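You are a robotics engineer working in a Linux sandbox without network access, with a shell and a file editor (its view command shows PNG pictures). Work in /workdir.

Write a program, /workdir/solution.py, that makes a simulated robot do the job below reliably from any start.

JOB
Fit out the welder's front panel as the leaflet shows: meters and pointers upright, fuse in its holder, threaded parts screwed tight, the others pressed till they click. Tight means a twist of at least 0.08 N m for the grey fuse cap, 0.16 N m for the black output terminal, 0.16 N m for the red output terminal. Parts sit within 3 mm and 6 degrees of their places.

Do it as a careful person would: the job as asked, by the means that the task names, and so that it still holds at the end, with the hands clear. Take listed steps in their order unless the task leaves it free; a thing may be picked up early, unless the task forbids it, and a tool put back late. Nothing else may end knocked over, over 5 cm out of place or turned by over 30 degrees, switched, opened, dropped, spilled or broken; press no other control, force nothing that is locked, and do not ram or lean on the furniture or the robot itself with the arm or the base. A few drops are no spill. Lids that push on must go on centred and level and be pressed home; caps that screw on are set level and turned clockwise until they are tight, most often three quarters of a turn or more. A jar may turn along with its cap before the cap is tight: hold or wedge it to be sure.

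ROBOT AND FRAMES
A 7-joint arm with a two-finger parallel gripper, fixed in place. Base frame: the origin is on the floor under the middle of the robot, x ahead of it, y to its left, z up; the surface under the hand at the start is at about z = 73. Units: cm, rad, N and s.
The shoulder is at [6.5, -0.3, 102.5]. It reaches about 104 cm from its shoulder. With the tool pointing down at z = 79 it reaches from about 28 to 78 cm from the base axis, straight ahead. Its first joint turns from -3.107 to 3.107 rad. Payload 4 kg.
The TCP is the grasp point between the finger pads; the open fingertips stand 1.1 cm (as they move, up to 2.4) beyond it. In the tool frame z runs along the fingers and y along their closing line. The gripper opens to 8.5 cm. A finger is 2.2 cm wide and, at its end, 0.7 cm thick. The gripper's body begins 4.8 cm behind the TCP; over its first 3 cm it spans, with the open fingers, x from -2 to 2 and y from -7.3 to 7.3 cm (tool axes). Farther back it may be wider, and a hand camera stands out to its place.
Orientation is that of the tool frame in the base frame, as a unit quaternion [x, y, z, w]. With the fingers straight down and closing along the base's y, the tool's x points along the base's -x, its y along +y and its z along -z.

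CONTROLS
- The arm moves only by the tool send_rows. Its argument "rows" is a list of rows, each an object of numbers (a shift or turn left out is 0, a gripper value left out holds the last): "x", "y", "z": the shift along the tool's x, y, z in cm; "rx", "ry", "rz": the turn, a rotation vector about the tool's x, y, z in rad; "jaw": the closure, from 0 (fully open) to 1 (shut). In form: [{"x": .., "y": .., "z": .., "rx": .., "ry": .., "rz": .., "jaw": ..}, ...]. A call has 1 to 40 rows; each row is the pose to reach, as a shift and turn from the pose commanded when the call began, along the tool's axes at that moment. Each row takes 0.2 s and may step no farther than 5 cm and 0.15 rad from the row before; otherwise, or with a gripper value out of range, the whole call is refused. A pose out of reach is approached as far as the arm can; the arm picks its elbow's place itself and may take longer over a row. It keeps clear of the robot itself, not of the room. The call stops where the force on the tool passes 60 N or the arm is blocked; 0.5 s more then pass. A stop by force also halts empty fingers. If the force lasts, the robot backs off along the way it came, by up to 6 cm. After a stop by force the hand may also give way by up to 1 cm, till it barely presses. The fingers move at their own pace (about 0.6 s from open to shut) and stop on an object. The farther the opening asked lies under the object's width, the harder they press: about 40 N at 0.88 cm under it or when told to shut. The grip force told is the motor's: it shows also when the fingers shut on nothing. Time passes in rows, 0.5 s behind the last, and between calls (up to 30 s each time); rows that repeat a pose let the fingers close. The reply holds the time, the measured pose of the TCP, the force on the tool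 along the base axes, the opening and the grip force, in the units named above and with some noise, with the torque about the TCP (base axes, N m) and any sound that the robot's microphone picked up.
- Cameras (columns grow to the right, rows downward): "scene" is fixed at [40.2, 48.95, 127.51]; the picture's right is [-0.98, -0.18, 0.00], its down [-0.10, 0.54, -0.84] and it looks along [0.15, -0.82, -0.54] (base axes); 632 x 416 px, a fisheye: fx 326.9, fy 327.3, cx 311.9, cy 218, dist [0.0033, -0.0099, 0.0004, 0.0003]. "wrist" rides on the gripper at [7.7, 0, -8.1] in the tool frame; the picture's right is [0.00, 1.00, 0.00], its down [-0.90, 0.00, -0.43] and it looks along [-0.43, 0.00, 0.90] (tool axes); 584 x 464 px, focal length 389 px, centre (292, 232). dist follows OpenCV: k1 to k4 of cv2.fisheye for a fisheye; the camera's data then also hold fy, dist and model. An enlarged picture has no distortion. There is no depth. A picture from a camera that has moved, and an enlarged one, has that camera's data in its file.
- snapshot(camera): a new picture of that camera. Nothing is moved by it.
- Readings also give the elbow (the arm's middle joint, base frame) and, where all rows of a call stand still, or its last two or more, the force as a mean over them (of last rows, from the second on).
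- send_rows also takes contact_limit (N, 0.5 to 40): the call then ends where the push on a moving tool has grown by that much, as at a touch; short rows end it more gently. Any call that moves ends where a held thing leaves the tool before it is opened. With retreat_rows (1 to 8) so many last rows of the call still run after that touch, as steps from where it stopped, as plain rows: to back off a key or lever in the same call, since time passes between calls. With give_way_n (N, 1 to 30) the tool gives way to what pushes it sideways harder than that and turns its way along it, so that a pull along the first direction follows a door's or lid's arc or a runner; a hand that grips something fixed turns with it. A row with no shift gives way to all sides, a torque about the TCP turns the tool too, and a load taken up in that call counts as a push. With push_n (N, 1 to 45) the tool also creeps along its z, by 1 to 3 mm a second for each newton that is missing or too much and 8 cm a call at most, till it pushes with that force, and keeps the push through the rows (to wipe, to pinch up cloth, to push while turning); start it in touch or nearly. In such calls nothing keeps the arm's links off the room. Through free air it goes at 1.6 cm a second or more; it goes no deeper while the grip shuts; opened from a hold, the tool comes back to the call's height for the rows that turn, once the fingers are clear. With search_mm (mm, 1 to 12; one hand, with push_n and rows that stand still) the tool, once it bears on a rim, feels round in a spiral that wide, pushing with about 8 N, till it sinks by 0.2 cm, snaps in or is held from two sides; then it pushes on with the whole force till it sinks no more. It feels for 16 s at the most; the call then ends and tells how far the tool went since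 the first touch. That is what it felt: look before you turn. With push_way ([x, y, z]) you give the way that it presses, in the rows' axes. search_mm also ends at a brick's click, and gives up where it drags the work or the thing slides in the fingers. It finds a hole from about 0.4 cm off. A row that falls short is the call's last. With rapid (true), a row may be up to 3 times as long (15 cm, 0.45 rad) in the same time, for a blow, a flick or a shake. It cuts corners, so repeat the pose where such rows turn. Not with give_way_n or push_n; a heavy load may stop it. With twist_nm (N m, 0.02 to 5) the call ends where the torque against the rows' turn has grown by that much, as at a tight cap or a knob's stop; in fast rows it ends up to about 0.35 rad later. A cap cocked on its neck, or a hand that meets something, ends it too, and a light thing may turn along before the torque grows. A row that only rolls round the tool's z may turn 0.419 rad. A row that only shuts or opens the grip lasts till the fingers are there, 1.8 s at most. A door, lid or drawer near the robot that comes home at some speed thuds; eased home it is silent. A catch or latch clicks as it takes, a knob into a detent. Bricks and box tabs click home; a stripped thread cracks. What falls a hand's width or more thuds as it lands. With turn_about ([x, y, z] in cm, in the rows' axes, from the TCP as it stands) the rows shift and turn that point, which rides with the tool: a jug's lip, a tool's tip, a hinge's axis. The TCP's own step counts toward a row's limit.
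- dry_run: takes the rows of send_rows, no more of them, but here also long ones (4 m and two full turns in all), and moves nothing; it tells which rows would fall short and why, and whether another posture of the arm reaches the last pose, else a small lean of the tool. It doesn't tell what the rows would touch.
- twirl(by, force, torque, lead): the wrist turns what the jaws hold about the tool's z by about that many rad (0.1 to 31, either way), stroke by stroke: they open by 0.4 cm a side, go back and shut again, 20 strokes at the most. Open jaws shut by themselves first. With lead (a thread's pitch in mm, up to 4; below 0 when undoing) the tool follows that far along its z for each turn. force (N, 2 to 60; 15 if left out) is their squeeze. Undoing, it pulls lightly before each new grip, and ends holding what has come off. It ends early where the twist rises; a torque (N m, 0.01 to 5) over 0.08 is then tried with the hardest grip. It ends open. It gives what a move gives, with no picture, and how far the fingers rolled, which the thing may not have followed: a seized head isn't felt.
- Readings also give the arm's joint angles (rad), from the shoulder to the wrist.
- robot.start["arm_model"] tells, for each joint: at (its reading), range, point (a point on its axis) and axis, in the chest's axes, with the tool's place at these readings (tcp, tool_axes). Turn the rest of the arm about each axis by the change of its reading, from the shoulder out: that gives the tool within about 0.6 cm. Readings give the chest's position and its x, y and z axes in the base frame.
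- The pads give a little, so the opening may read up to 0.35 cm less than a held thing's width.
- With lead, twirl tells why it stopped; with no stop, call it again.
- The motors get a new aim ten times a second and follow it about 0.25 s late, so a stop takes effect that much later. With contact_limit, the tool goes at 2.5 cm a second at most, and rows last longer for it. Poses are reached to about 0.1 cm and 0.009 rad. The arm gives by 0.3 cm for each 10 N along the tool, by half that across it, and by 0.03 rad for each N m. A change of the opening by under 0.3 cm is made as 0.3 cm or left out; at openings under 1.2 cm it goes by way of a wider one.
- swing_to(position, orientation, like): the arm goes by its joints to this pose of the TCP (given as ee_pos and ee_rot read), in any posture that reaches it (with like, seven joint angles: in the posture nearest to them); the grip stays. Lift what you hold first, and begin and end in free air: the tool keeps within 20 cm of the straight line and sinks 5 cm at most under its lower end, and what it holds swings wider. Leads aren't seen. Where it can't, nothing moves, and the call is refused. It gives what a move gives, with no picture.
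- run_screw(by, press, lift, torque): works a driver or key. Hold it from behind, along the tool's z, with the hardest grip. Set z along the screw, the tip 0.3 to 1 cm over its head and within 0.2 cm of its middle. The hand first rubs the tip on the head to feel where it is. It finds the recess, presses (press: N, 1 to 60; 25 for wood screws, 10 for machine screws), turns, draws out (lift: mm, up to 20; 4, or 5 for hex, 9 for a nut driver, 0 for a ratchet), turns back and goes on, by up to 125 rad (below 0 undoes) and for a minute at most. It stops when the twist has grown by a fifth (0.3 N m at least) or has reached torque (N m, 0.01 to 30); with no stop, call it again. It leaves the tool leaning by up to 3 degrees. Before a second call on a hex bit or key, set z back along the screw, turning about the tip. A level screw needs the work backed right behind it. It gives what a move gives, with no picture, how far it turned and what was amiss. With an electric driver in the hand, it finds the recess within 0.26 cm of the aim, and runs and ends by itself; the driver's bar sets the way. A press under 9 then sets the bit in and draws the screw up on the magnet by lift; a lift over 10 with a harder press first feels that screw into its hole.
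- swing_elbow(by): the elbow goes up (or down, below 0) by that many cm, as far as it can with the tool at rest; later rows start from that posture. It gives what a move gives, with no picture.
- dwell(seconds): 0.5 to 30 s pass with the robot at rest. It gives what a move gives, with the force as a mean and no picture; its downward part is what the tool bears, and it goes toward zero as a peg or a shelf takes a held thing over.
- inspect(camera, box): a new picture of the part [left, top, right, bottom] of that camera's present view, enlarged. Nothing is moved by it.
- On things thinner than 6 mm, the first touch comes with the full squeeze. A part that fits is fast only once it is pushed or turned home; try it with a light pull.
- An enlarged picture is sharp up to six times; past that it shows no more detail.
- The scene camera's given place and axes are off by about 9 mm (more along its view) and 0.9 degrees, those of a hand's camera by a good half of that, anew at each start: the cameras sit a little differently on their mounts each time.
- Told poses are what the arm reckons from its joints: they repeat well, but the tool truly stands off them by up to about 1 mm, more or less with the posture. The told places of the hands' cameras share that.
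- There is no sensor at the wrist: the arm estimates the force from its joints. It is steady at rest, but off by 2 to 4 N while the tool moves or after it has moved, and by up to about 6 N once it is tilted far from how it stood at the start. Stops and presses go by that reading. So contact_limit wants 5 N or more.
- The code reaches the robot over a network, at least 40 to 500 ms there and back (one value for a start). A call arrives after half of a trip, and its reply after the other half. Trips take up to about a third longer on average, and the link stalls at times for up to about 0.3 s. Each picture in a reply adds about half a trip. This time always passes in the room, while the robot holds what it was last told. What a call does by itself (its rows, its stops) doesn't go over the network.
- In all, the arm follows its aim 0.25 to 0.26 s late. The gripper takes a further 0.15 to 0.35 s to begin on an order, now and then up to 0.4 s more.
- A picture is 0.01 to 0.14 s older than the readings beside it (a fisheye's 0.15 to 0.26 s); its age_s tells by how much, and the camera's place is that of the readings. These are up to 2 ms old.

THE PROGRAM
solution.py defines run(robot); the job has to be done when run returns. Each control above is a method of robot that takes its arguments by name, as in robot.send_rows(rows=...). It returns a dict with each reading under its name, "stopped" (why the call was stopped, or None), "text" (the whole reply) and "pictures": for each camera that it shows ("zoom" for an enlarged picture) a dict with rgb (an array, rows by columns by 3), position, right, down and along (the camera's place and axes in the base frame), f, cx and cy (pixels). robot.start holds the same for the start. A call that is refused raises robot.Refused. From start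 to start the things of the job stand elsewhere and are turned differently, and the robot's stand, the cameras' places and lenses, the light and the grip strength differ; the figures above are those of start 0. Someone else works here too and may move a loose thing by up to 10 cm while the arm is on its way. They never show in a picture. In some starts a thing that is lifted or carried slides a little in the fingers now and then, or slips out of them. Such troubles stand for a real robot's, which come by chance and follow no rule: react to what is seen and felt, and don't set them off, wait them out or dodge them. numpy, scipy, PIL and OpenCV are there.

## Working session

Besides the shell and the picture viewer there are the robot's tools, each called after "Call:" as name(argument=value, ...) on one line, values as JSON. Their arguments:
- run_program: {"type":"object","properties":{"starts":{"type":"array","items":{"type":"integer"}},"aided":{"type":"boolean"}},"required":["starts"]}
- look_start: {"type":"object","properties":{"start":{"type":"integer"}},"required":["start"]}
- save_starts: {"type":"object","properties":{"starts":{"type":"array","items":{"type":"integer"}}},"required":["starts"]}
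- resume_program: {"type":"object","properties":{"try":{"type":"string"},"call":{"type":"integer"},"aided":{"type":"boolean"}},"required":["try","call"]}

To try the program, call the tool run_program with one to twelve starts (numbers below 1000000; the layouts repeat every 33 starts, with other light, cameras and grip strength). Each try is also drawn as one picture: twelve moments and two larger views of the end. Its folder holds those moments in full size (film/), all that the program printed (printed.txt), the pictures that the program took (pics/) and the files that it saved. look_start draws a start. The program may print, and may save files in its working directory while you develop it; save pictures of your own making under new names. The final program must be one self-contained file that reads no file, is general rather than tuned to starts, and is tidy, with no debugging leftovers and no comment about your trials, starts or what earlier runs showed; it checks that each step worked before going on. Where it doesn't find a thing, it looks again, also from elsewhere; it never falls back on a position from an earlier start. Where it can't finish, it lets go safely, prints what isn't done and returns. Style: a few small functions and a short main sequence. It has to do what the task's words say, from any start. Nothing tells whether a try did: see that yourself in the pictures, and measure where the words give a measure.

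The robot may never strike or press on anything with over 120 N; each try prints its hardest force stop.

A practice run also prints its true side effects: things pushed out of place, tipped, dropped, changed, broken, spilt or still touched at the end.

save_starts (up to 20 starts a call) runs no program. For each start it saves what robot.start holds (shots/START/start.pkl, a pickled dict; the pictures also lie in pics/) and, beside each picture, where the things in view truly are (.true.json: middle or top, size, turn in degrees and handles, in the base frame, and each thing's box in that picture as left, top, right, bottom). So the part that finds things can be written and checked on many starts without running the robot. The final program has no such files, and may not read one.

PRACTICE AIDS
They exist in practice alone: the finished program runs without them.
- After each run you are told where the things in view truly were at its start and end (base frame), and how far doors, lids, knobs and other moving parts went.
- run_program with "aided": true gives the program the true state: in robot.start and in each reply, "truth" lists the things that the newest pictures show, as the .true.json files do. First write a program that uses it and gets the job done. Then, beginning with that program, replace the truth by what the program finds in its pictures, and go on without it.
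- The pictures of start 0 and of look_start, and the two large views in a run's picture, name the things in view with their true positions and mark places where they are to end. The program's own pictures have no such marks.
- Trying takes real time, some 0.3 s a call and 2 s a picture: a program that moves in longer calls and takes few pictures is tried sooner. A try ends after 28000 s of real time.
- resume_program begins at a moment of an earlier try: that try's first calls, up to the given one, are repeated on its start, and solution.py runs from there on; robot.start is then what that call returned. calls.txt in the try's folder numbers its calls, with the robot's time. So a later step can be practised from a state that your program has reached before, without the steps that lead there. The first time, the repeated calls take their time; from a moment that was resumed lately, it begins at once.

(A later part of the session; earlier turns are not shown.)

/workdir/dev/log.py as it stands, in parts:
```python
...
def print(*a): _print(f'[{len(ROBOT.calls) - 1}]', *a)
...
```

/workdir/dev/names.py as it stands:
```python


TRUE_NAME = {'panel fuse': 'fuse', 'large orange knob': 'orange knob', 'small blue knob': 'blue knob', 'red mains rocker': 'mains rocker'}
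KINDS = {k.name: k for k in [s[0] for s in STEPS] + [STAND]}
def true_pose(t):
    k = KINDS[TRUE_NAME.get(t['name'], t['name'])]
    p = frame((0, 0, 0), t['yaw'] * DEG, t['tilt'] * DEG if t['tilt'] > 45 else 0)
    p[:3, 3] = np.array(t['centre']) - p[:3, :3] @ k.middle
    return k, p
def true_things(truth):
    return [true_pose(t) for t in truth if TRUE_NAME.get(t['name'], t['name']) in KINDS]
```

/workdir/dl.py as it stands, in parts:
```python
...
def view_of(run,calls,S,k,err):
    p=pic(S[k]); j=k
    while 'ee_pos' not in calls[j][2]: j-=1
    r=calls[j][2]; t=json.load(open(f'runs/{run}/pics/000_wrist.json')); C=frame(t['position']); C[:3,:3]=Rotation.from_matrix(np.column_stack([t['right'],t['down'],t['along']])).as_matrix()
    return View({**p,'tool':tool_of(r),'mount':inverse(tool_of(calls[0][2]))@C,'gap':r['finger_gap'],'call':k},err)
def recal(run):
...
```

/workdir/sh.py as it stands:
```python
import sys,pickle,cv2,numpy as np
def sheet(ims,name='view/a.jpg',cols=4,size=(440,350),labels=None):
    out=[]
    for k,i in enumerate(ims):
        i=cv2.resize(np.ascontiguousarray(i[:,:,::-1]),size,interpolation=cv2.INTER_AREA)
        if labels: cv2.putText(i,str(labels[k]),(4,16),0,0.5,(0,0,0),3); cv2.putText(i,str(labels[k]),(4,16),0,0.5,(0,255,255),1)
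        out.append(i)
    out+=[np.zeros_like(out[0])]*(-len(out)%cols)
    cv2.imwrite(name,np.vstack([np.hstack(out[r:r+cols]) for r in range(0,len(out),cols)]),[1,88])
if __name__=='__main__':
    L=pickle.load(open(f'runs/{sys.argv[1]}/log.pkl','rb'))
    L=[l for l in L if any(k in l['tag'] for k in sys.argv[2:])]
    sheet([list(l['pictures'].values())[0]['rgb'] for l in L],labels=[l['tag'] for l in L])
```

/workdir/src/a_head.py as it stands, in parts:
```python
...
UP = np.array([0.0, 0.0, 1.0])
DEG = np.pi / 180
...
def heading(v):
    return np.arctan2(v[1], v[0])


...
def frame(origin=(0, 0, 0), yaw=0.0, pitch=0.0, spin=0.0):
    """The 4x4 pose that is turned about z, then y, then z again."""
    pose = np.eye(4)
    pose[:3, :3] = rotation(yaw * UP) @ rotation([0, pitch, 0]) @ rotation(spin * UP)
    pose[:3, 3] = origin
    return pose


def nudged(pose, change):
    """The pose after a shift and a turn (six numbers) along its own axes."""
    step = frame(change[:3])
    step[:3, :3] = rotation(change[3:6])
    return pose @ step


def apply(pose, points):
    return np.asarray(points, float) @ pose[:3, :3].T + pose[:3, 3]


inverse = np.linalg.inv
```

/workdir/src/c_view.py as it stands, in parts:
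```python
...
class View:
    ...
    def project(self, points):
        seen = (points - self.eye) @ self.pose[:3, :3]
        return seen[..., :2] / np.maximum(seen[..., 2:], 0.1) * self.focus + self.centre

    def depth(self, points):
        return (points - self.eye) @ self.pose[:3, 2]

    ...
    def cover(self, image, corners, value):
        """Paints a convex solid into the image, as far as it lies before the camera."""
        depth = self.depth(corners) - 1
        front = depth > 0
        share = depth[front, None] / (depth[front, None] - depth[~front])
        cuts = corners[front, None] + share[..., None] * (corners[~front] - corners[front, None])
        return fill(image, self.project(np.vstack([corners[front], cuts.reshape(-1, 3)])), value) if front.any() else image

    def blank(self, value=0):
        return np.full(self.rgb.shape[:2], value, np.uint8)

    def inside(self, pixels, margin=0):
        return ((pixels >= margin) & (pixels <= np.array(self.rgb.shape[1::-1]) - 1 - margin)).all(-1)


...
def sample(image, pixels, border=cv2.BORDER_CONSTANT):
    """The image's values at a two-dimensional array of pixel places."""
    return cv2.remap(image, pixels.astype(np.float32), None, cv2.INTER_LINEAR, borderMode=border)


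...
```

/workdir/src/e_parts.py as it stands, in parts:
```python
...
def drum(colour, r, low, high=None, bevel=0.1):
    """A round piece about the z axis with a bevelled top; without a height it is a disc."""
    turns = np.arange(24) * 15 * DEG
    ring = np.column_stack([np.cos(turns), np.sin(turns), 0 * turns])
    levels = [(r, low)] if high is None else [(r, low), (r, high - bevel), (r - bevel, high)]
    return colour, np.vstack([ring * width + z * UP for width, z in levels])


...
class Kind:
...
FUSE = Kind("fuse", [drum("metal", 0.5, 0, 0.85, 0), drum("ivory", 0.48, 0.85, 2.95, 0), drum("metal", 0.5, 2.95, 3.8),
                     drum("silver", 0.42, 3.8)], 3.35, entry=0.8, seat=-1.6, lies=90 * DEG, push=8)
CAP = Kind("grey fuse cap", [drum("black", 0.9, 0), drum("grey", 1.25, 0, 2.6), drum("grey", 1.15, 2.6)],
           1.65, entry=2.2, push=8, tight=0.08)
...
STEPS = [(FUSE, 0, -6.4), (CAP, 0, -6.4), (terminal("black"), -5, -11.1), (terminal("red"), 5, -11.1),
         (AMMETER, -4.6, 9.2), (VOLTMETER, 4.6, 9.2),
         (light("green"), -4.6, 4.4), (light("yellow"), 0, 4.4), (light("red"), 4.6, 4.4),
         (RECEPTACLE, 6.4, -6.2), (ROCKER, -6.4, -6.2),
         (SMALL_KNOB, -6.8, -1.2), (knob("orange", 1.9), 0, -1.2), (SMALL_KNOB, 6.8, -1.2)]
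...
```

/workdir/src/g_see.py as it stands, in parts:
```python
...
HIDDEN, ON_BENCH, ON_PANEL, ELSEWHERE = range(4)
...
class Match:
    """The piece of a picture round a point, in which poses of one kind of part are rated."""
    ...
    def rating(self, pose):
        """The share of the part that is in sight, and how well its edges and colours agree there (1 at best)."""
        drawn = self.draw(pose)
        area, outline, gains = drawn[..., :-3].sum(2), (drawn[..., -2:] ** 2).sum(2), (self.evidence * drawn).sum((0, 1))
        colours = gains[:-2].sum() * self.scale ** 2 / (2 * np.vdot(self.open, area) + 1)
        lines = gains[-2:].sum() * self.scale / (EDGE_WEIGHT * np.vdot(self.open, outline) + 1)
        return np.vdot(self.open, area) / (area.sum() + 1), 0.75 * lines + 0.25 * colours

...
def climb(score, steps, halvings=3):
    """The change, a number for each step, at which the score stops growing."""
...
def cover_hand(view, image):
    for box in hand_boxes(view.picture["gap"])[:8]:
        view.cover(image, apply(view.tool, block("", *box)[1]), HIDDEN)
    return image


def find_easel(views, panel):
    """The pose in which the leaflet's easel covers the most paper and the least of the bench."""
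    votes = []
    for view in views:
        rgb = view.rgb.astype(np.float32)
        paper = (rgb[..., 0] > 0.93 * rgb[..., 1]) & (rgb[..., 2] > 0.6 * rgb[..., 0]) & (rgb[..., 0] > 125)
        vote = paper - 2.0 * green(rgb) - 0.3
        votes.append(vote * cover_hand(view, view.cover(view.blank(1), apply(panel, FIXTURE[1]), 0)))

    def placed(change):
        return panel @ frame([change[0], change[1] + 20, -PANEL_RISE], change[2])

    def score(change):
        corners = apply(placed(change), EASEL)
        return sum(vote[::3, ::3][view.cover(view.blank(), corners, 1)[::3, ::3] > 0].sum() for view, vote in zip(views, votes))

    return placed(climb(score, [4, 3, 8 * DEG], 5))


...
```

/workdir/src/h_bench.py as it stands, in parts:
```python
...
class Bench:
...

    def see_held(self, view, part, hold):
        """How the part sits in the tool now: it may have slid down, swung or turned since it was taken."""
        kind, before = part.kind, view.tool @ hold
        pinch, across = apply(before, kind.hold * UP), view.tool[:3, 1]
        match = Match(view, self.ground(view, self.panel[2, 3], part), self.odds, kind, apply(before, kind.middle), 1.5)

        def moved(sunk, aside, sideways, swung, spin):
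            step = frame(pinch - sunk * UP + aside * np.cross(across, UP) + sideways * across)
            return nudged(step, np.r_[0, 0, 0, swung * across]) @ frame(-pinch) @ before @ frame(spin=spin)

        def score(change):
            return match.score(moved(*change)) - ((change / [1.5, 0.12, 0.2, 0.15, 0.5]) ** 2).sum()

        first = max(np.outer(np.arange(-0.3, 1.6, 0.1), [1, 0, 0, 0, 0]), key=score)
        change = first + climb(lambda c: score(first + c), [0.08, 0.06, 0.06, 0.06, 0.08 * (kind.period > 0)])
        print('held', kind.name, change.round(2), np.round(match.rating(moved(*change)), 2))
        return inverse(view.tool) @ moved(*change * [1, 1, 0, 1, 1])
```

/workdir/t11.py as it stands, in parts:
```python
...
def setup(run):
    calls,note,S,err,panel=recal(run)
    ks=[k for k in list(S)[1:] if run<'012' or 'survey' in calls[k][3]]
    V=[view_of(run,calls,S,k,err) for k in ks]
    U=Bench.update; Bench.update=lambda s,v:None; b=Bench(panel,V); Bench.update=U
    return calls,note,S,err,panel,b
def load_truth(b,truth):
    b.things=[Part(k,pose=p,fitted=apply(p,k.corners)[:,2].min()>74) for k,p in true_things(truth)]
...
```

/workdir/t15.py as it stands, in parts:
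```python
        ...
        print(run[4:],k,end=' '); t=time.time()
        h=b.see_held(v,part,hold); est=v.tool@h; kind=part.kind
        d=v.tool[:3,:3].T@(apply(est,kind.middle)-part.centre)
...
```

View /workdir/view/a.jpg

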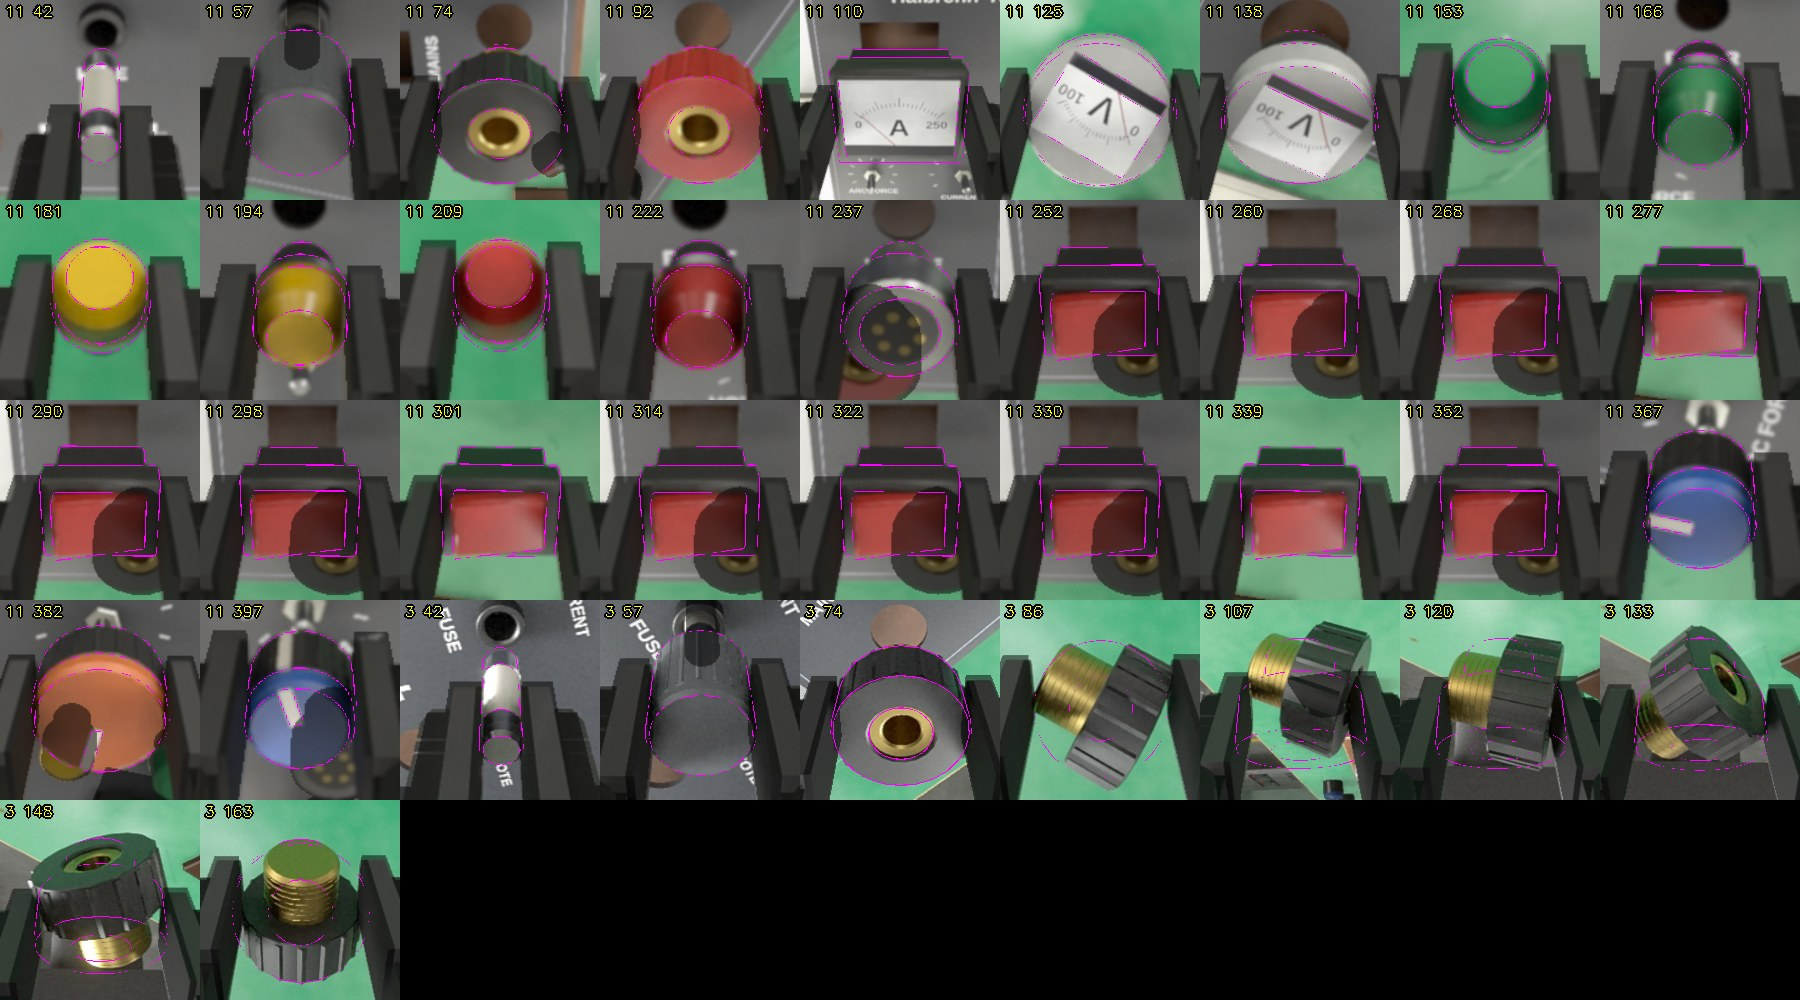

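```bash
cd /workdir && python - <<'E'
s=open('src/h_bench.py').read()
s=s[:s.index('\n    def see_held')]
open('src/h_bench.py','w').write(s)
s=open('src/g_see.py').read()
s=s.replace('''def find_easel''','''def see_held(view, odds, kind, hold):
    """How a held part sits in the tool now, and the quality of that match: it may have slid, swung or turned."""
    before, across = view.tool @ hold, view.tool[:3, 1]
    pinch = apply(before, kind.hold * UP)
    match = Match(view, cover_hand(view, view.blank(ELSEWHERE)), odds, kind, apply(before, kind.middle), 1.5)

    def moved(sunk, aside, sideways, swung, spin):
        step = frame(pinch - sunk * UP + aside * np.cross(across, UP) + sideways * across)
        return nudged(step, np.r_[0, 0, 0, swung * across]) @ frame(-pinch) @ before @ frame(spin=spin)

    def score(change):
        return match.score(moved(*change)) - np.abs(change) @ [1, 10, 3, 45, 3] - (change[1] / 0.15) ** 2

    first = max(([sunk, 0, 0, swung, 0] for sunk in np.arange(-0.3, 1.6, 0.1) for swung in (0, -0.25, 0.25)),
                key=lambda change: score(np.array(change)))
    change = first + climb(lambda c: score(first + c), [0.08, 0.06, 0.06, 0.08, 0.08 * (kind.period > 0)])
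    return inverse(view.tool) @ moved(*change * [1, 1, 0, 1, 1]), match.rating(moved(*change))[1]


def find_easel''')
open('src/g_see.py','w').write(s)
E
sed -i 's/h=b.see_held(v,part,hold)/h,q=see_held(v,b.odds,part.kind,hold); print(kn,round(q,2))/' t15.py
python t15.py 013_start11 013_start22 013_start29 012_start0| paste - - | grep -v rocker | cut -c1-130
cat > t16.py <<'E'
from t11 import *
R={}
for run in sys.argv[1:]:
    calls,note,S,err,panel,b=setup(run)
    for k in S:
        tag=calls[k][3]
        if not (tag.endswith('|look') or ('survey' in tag and 'first' not in tag)): continue
        v=view_of(run,calls,S,k,err); load_truth(b,calls[k][2]['truth'])
        for kind,*place in STEPS:
            target=panel@frame((*place,kind.seat)); c=apply(target,kind.middle)
            if not v.inside(v.project(c),20) or v.depth(c)>32: continue
            there=[t for t in b.things if t.kind is kind and np.linalg.norm(t.centre-c)<1]
            if kind is FUSE and any(t.kind is CAP and t.fitted for t in b.things): continue
            if kind is CAP and not there and not any(t.kind is FUSE and t.fitted for t in b.things): continue
            g=v.blank(ON_PANEL)
            for t in b.things:
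                if t not in there and not (t.kind is FUSE and kind is CAP):
                    for _,cc in t.kind.pieces:
                        p=apply(t.pose,cc); p[:,2]=np.maximum(p[:,2],77 if t.fitted else 0); v.cover(g,p,HIDDEN)
            g=cover_hand(v,g)
            head=Kind('',[(col,np.c_[cc[:,:2],np.maximum(cc[:,2],max(kind.entry*(kind is FUSE),0)-kind.seat)]) for col,cc in kind.pieces if cc[:,2].max()>0.05-kind.seat],0,period=kind.period,square=kind.square)
            m=Match(v,g,b.odds,head,c,0.7)
            if m.rating(target)[0]<0.7: continue
            ch=climb(lambda x:m.score(nudged(target,np.r_[x[:2],0,0,0,x[2]])),[.1,.1,.05*(kind.period>0)],2); q=m.rating(nudged(target,np.r_[ch[:2],0,0,0,ch[2]]))[1]
            R.setdefault((kind.name,bool(there)),[]).append(q)
            if there and kind.name in tag: print(run[4:],k,kind.name,round(q,2),ch[:2].round(2),round(ch[2]/DEG,1),'true',apply(inverse(target),there[0].pose[:3,3]).round(2),round(heading((inverse(target)@there[0].pose)[:3,0])/DEG,1) if kind.period else '')
for key in sorted(R): print(key,len(R[key]),np.percentile(R[key],[0,50,100]).round(2))
E
python t16.py 013_start11 013_start22 013_start29 012_start0
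```

```text
start11 42 fuse 0.34	        err [-0.05 -0.    0.31] lean 0.1 true 1 spin  0.3
start11 57 grey fuse cap 0.25	        err [0.02 0.03 0.18] lean 0.4 true 0 spin  0.2
start11 74 black output terminal 0.61	        err [ 0.06 -0.06  0.1 ] lean 0.2 true 0 spin  0.3
start11 92 red output terminal 0.75	        err [ 0.04 -0.04  0.09] lean 1.9 true 0 spin  0.3
start11 110 square ammeter 0.62	        err [-0.08 -0.04  0.11] lean 1.1 true 0 spin -0.5 0.7
start11 125 round voltmeter 0.71	        err [-0.03 -0.09  0.07] lean 0.3 true 0 spin -0.1 0.7
start11 138 round voltmeter 0.65	        err [-0.07 -0.    0.07] lean 0.7 true 0 spin 0.1 0.5
start11 153 green pilot light 0.56	        err [-0.08 -0.13  0.02] lean 0.4 true 0 spin  0.2
start11 166 green pilot light 0.47	        err [-0.12 -0.03  0.22] lean 0.3 true 0 spin  0.3
start11 181 yellow pilot light 0.55	        err [ 0.05 -0.16 -0.14] lean 0.2 true 0 spin  0.2
start11 194 yellow pilot light 0.53	        err [ 0.01 -0.06  0.13] lean 0.4 true 0 spin  0.2
start11 209 red pilot light 0.55	        err [ 0.1  -0.09 -0.2 ] lean 0.1 true 1 spin  0.2
start11 222 red pilot light 0.54	        err [ 0.02 -0.12  0.22] lean 0.3 true 0 spin  0.2
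start11 237 remote receptacle 0.42	        err [ 0.1  -0.11  0.07] lean 0.6 true 0 spin  0.3
start11 367 blue knob 0.73	        err [-0.1  -0.05  0.24] lean 0.3 true 0 spin -0.2 0.2
start11 382 orange knob 0.71	        err [ 0.04 -0.01 -0.04] lean 0.2 true 1 spin -0.1 0.3
start11 397 blue knob 0.67	        err [ 0.06 -0.05  0.08] lean 0.5 true 0 spin -1.1 0.3
start22 42 fuse 0.35	        err [-0.08  0.05  0.06] lean 0.3 true 0 spin  0.4
start22 57 grey fuse cap 0.49	        err [-0.02  0.01  0.  ] lean 0.3 true 0 spin  0.3
start22 70 grey fuse cap 0.36	        err [ 0.12 -0.11  0.05] lean 0.0 true 0 spin  0.3
start22 88 black output terminal 0.54	        err [0.   0.01 0.09] lean 0.7 true 0 spin  0.5
start22 106 red output terminal 0.66	        err [ 0.02  0.03 -0.07] lean 1.1 true 0 spin  0.6
start22 133 square ammeter 0.66	        err [-0.    0.03  0.06] lean 0.8 true 0 spin 0.1 0.9
start22 147 square ammeter 0.54	        err [-0.05 -0.02  0.01] lean 0.7 true 0 spin 0.1 0.9
start22 162 round voltmeter 0.66	        err [-0.03 -0.05  0.07] lean 0.6 true 0 spin -0.1 0.7
start22 177 green pilot light 0.07	        err [-0.24 -0.77 -0.11] lean 95.6 true 94 spin  0.4
start29 44 fuse 0.37	        err [ 0.03  0.06 -0.  ] lean 0.2 true 1 spin  0.3
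start29 68 grey fuse cap 0.31	        err [-0.03 -0.02  0.03] lean 0.3 true 0 spin  0.2
start29 85 black output terminal 0.56	        err [-0.03  0.02 -0.07] lean 0.3 true 0 spin  0.3
start29 114 red output terminal 0.12	        err [-0.71  0.01  0.5 ] lean 0.0 true 90 spin  0.4
start29 141 red output terminal 0.14	        err [ 0.05  0.1  -0.34] lean 90.0 true 90 spin  0.4
start29 155 red output terminal 0.13	        err [-0.78  0.04  0.52] lean 0.2 true 89 spin  0.4
start29 168 red output terminal 0.21	        err [ 0.47 -0.02  0.78] lean 0.2 true 89 spin  0.3
start29 182 red output terminal 0.1	        err [-0.56 -0.02  0.38] lean 0.1 true 90 spin  0.7
start29 195 red output terminal 0.2	        err [ 0.09 -0.02  0.1 ] lean 0.2 true 90 spin  0.5
start0 42 fuse 0.5	        err [ 0.06 -0.03  0.03] lean 0.4 true 1 spin  0.6
start0 57 grey fuse cap 0.25	        err [-0.04 -0.01  0.07] lean 0.4 true 0 spin  0.4
start0 75 black output terminal 0.6	        err [ 0.04 -0.11  0.01] lean 0.1 true 0 spin  0.7
start0 88 black output terminal 0.57	        err [0.04 0.   0.03] lean 0.4 true 0 spin  0.6
start0 107 red output terminal 0.68	        err [-0.09  0.01  0.01] lean 0.8 true 0 spin  0.3
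start0 126 square ammeter 0.49	        err [ 0.01 -0.06 -0.1 ] lean 0.7 true 0 spin -0.2 0.8
start0 141 round voltmeter 0.53	        err [-0.05 -0.    0.05] lean 0.4 true 0 spin 0.2 0.6
start11 49 fuse 0.31 [-0.08  0.  ] 0.0 true [-0.01 -0.08  0.05] 
start11 66 grey fuse cap 0.5 [-0.02  0.  ] 0.0 true [-0.01 -0.08  0.05] 
start11 84 black output terminal 0.48 [0.02 0.02] 0.0 true [ 0.04 -0.04  0.05] 
start11 102 red output terminal 0.84 [0. 0.] 0.0 true [ 0.01 -0.12  0.05] 
start11 117 square ammeter 0.65 [ 0.   -0.02] -0.7 true [ 0.02 -0.04  0.05] -0.1
start11 145 round voltmeter 0.71 [ 0.   -0.08] -0.7 true [ 0.01 -0.06  0.05] -1.1
start11 173 green pilot light 0.61 [-0.05 -0.15] 0.0 true [ 0.01 -0.05  0.05] 
start11 201 yellow pilot light 0.7 [-0.02 -0.02] 0.0 true [ 0.01 -0.13  0.05] 
start11 229 red pilot light 0.69 [ 0.   -0.02] 0.0 true [ 0.   -0.06  0.05] 
start11 244 remote receptacle 0.48 [-0.02 -0.05] 0.0 true [ 0.03 -0.07 -0.05] 
start11 359 mains rocker 0.68 [ 0.   -0.02] -0.7 true [ 0.03 -0.13  0.05] -0.1
start11 374 blue knob 0.81 [-0.02 -0.1 ] -1.4 true [ 0.01 -0.04  0.07] -0.1
start11 389 orange knob 0.79 [ 0.02 -0.08] -0.7 true [ 0.07 -0.12  0.07] -0.1
start11 404 blue knob 0.69 [ 0.08 -0.05] -0.7 true [ 0.01 -0.04  0.07] -0.1
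start11 404 blue knob 0.78 [ 0.   -0.08] 0.7 true [ 0.06 -0.12  0.07] -1.1
start22 49 fuse 0.28 [-0.1  0. ] 0.0 true [ 0.05 -0.06 -0.01] 
start22 80 grey fuse cap 0.51 [0.02 0.02] 0.0 true [-0.02  0.01 -0.01] 
start22 98 black output terminal 0.36 [ 0.05 -0.05] 0.0 true [-0.03 -0.04 -0.01] 
start22 116 red output terminal 0.74 [0. 0.] 0.0 true [ 0.01 -0.01  0.09] 
start22 154 square ammeter 0.59 [-0.02 -0.08] 0.0 true [ 0.02 -0.04 -0.01] 0.1
start22 169 round voltmeter 0.69 [-0.08 -0.02] 0.7 true [ 0.01 -0.02 -0.01] 1.1
start29 51 fuse 0.29 [0.05 0.  ] 0.0 true [-0.03 -0.01 -0.03] 
start29 77 grey fuse cap 0.48 [ 0.   -0.02] 0.0 true [-0.03 -0.01 -0.03] 
start29 95 black output terminal 0.44 [0.   0.08] 0.0 true [-0.04 -0.01 -0.03] 
start0 49 fuse 0.2 [0.02 0.02] 0.0 true [ 0.01 -0.03  0.02] 
start0 67 grey fuse cap 0.51 [-0.05 -0.02] 0.0 true [ 0.01 -0.03  0.02] 
start0 99 black output terminal 0.43 [-0.02 -0.02] 0.0 true [ 0.   -0.02  0.02] 
start0 118 red output terminal 0.76 [-0.05 -0.02] 0.0 true [ 0.   -0.04  0.02] 
start0 133 square ammeter 0.62 [ 0.05 -0.05] 0.7 true [ 0.03 -0.02  0.02] 0.9
start0 148 round voltmeter 0.73 [ 0.02 -0.08] 0.0 true [ 0.03 -0.04  0.02] -0.1
('black output terminal', False) 12 [-0.06 -0.01  0.05]
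('black output terminal', True) 12 [0.36 0.48 0.58]
('blue knob', False) 56 [-0.21 -0.15 -0.06]
('blue knob', True) 4 [0.69 0.78 0.81]
('fuse', False) 7 [0.03 0.38 0.54]
('fuse', True) 4 [0.2  0.29 0.31]
('green pilot light', False) 23 [-0.18 -0.03  0.06]
('green pilot light', True) 6 [0.6  0.64 0.79]
('grey fuse cap', False) 4 [0.07 0.08 0.1 ]
('grey fuse cap', True) 17 [0.42 0.5  0.6 ]
('mains rocker', False) 26 [-0.03  0.12  0.22]
('mains rocker', True) 4 [0.68 0.75 0.79]
('orange knob', False) 32 [-0.24 -0.2  -0.1 ]
('orange knob', True) 2 [0.79 0.83 0.87]
('red output terminal', False) 13 [-0.12 -0.1  -0.07]
('red output terminal', True) 7 [0.74 0.8  0.84]
('red pilot light', False) 23 [-0.19 -0.07  0.12]
('red pilot light', True) 3 [0.66 0.69 0.77]
('remote receptacle', False) 23 [-0.06  0.01  0.19]
('remote receptacle', True) 4 [0.48 0.53 0.6 ]
('round voltmeter', False) 11 [-0.18 -0.11 -0.01]
('round voltmeter', True) 7 [0.69 0.73 0.8 ]
('square ammeter', False) 12 [-0.1  -0.03  0.03]
('square ammeter', True) 9 [0.53 0.62 0.69]
('yellow pilot light', False) 21 [-0.16 -0.07  0.11]
('yellow pilot light', True) 5 [0.66 0.7  0.82]
```

```bash
cd /workdir && cat > t17.py <<'E'
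from dl import *
ims=[]
for run,ks in (('013_start11',(49,28,31)),('013_start22',(49,28,31)),('013_start29',(51,28,31)),('012_start0',(49,28,31))):
  calls,note,S,err,panel=recal(run)
  for k in ks:
    k=min(S,key=lambda j:abs(j-k)); v=view_of(run,calls,S,k,err); c=apply(panel,[0,-6.4,1.2]); z=260/(5*v.focus/v.depth(c)); o=v.project(c)-130/z
    im=sample(v.rgb,o+np.indices((260,260)).T/z)
    for p in (v.project(apply(panel,drum('',.5,2.2)[1]+[0,-6.4,0]))-o)*z: cv2.circle(im,tuple(p.astype(int)),1,(255,0,255))
    ims.append(im)
sheet(ims,cols=6,size=(260,260))
E
python t17.py
```

```text
(no output)
```

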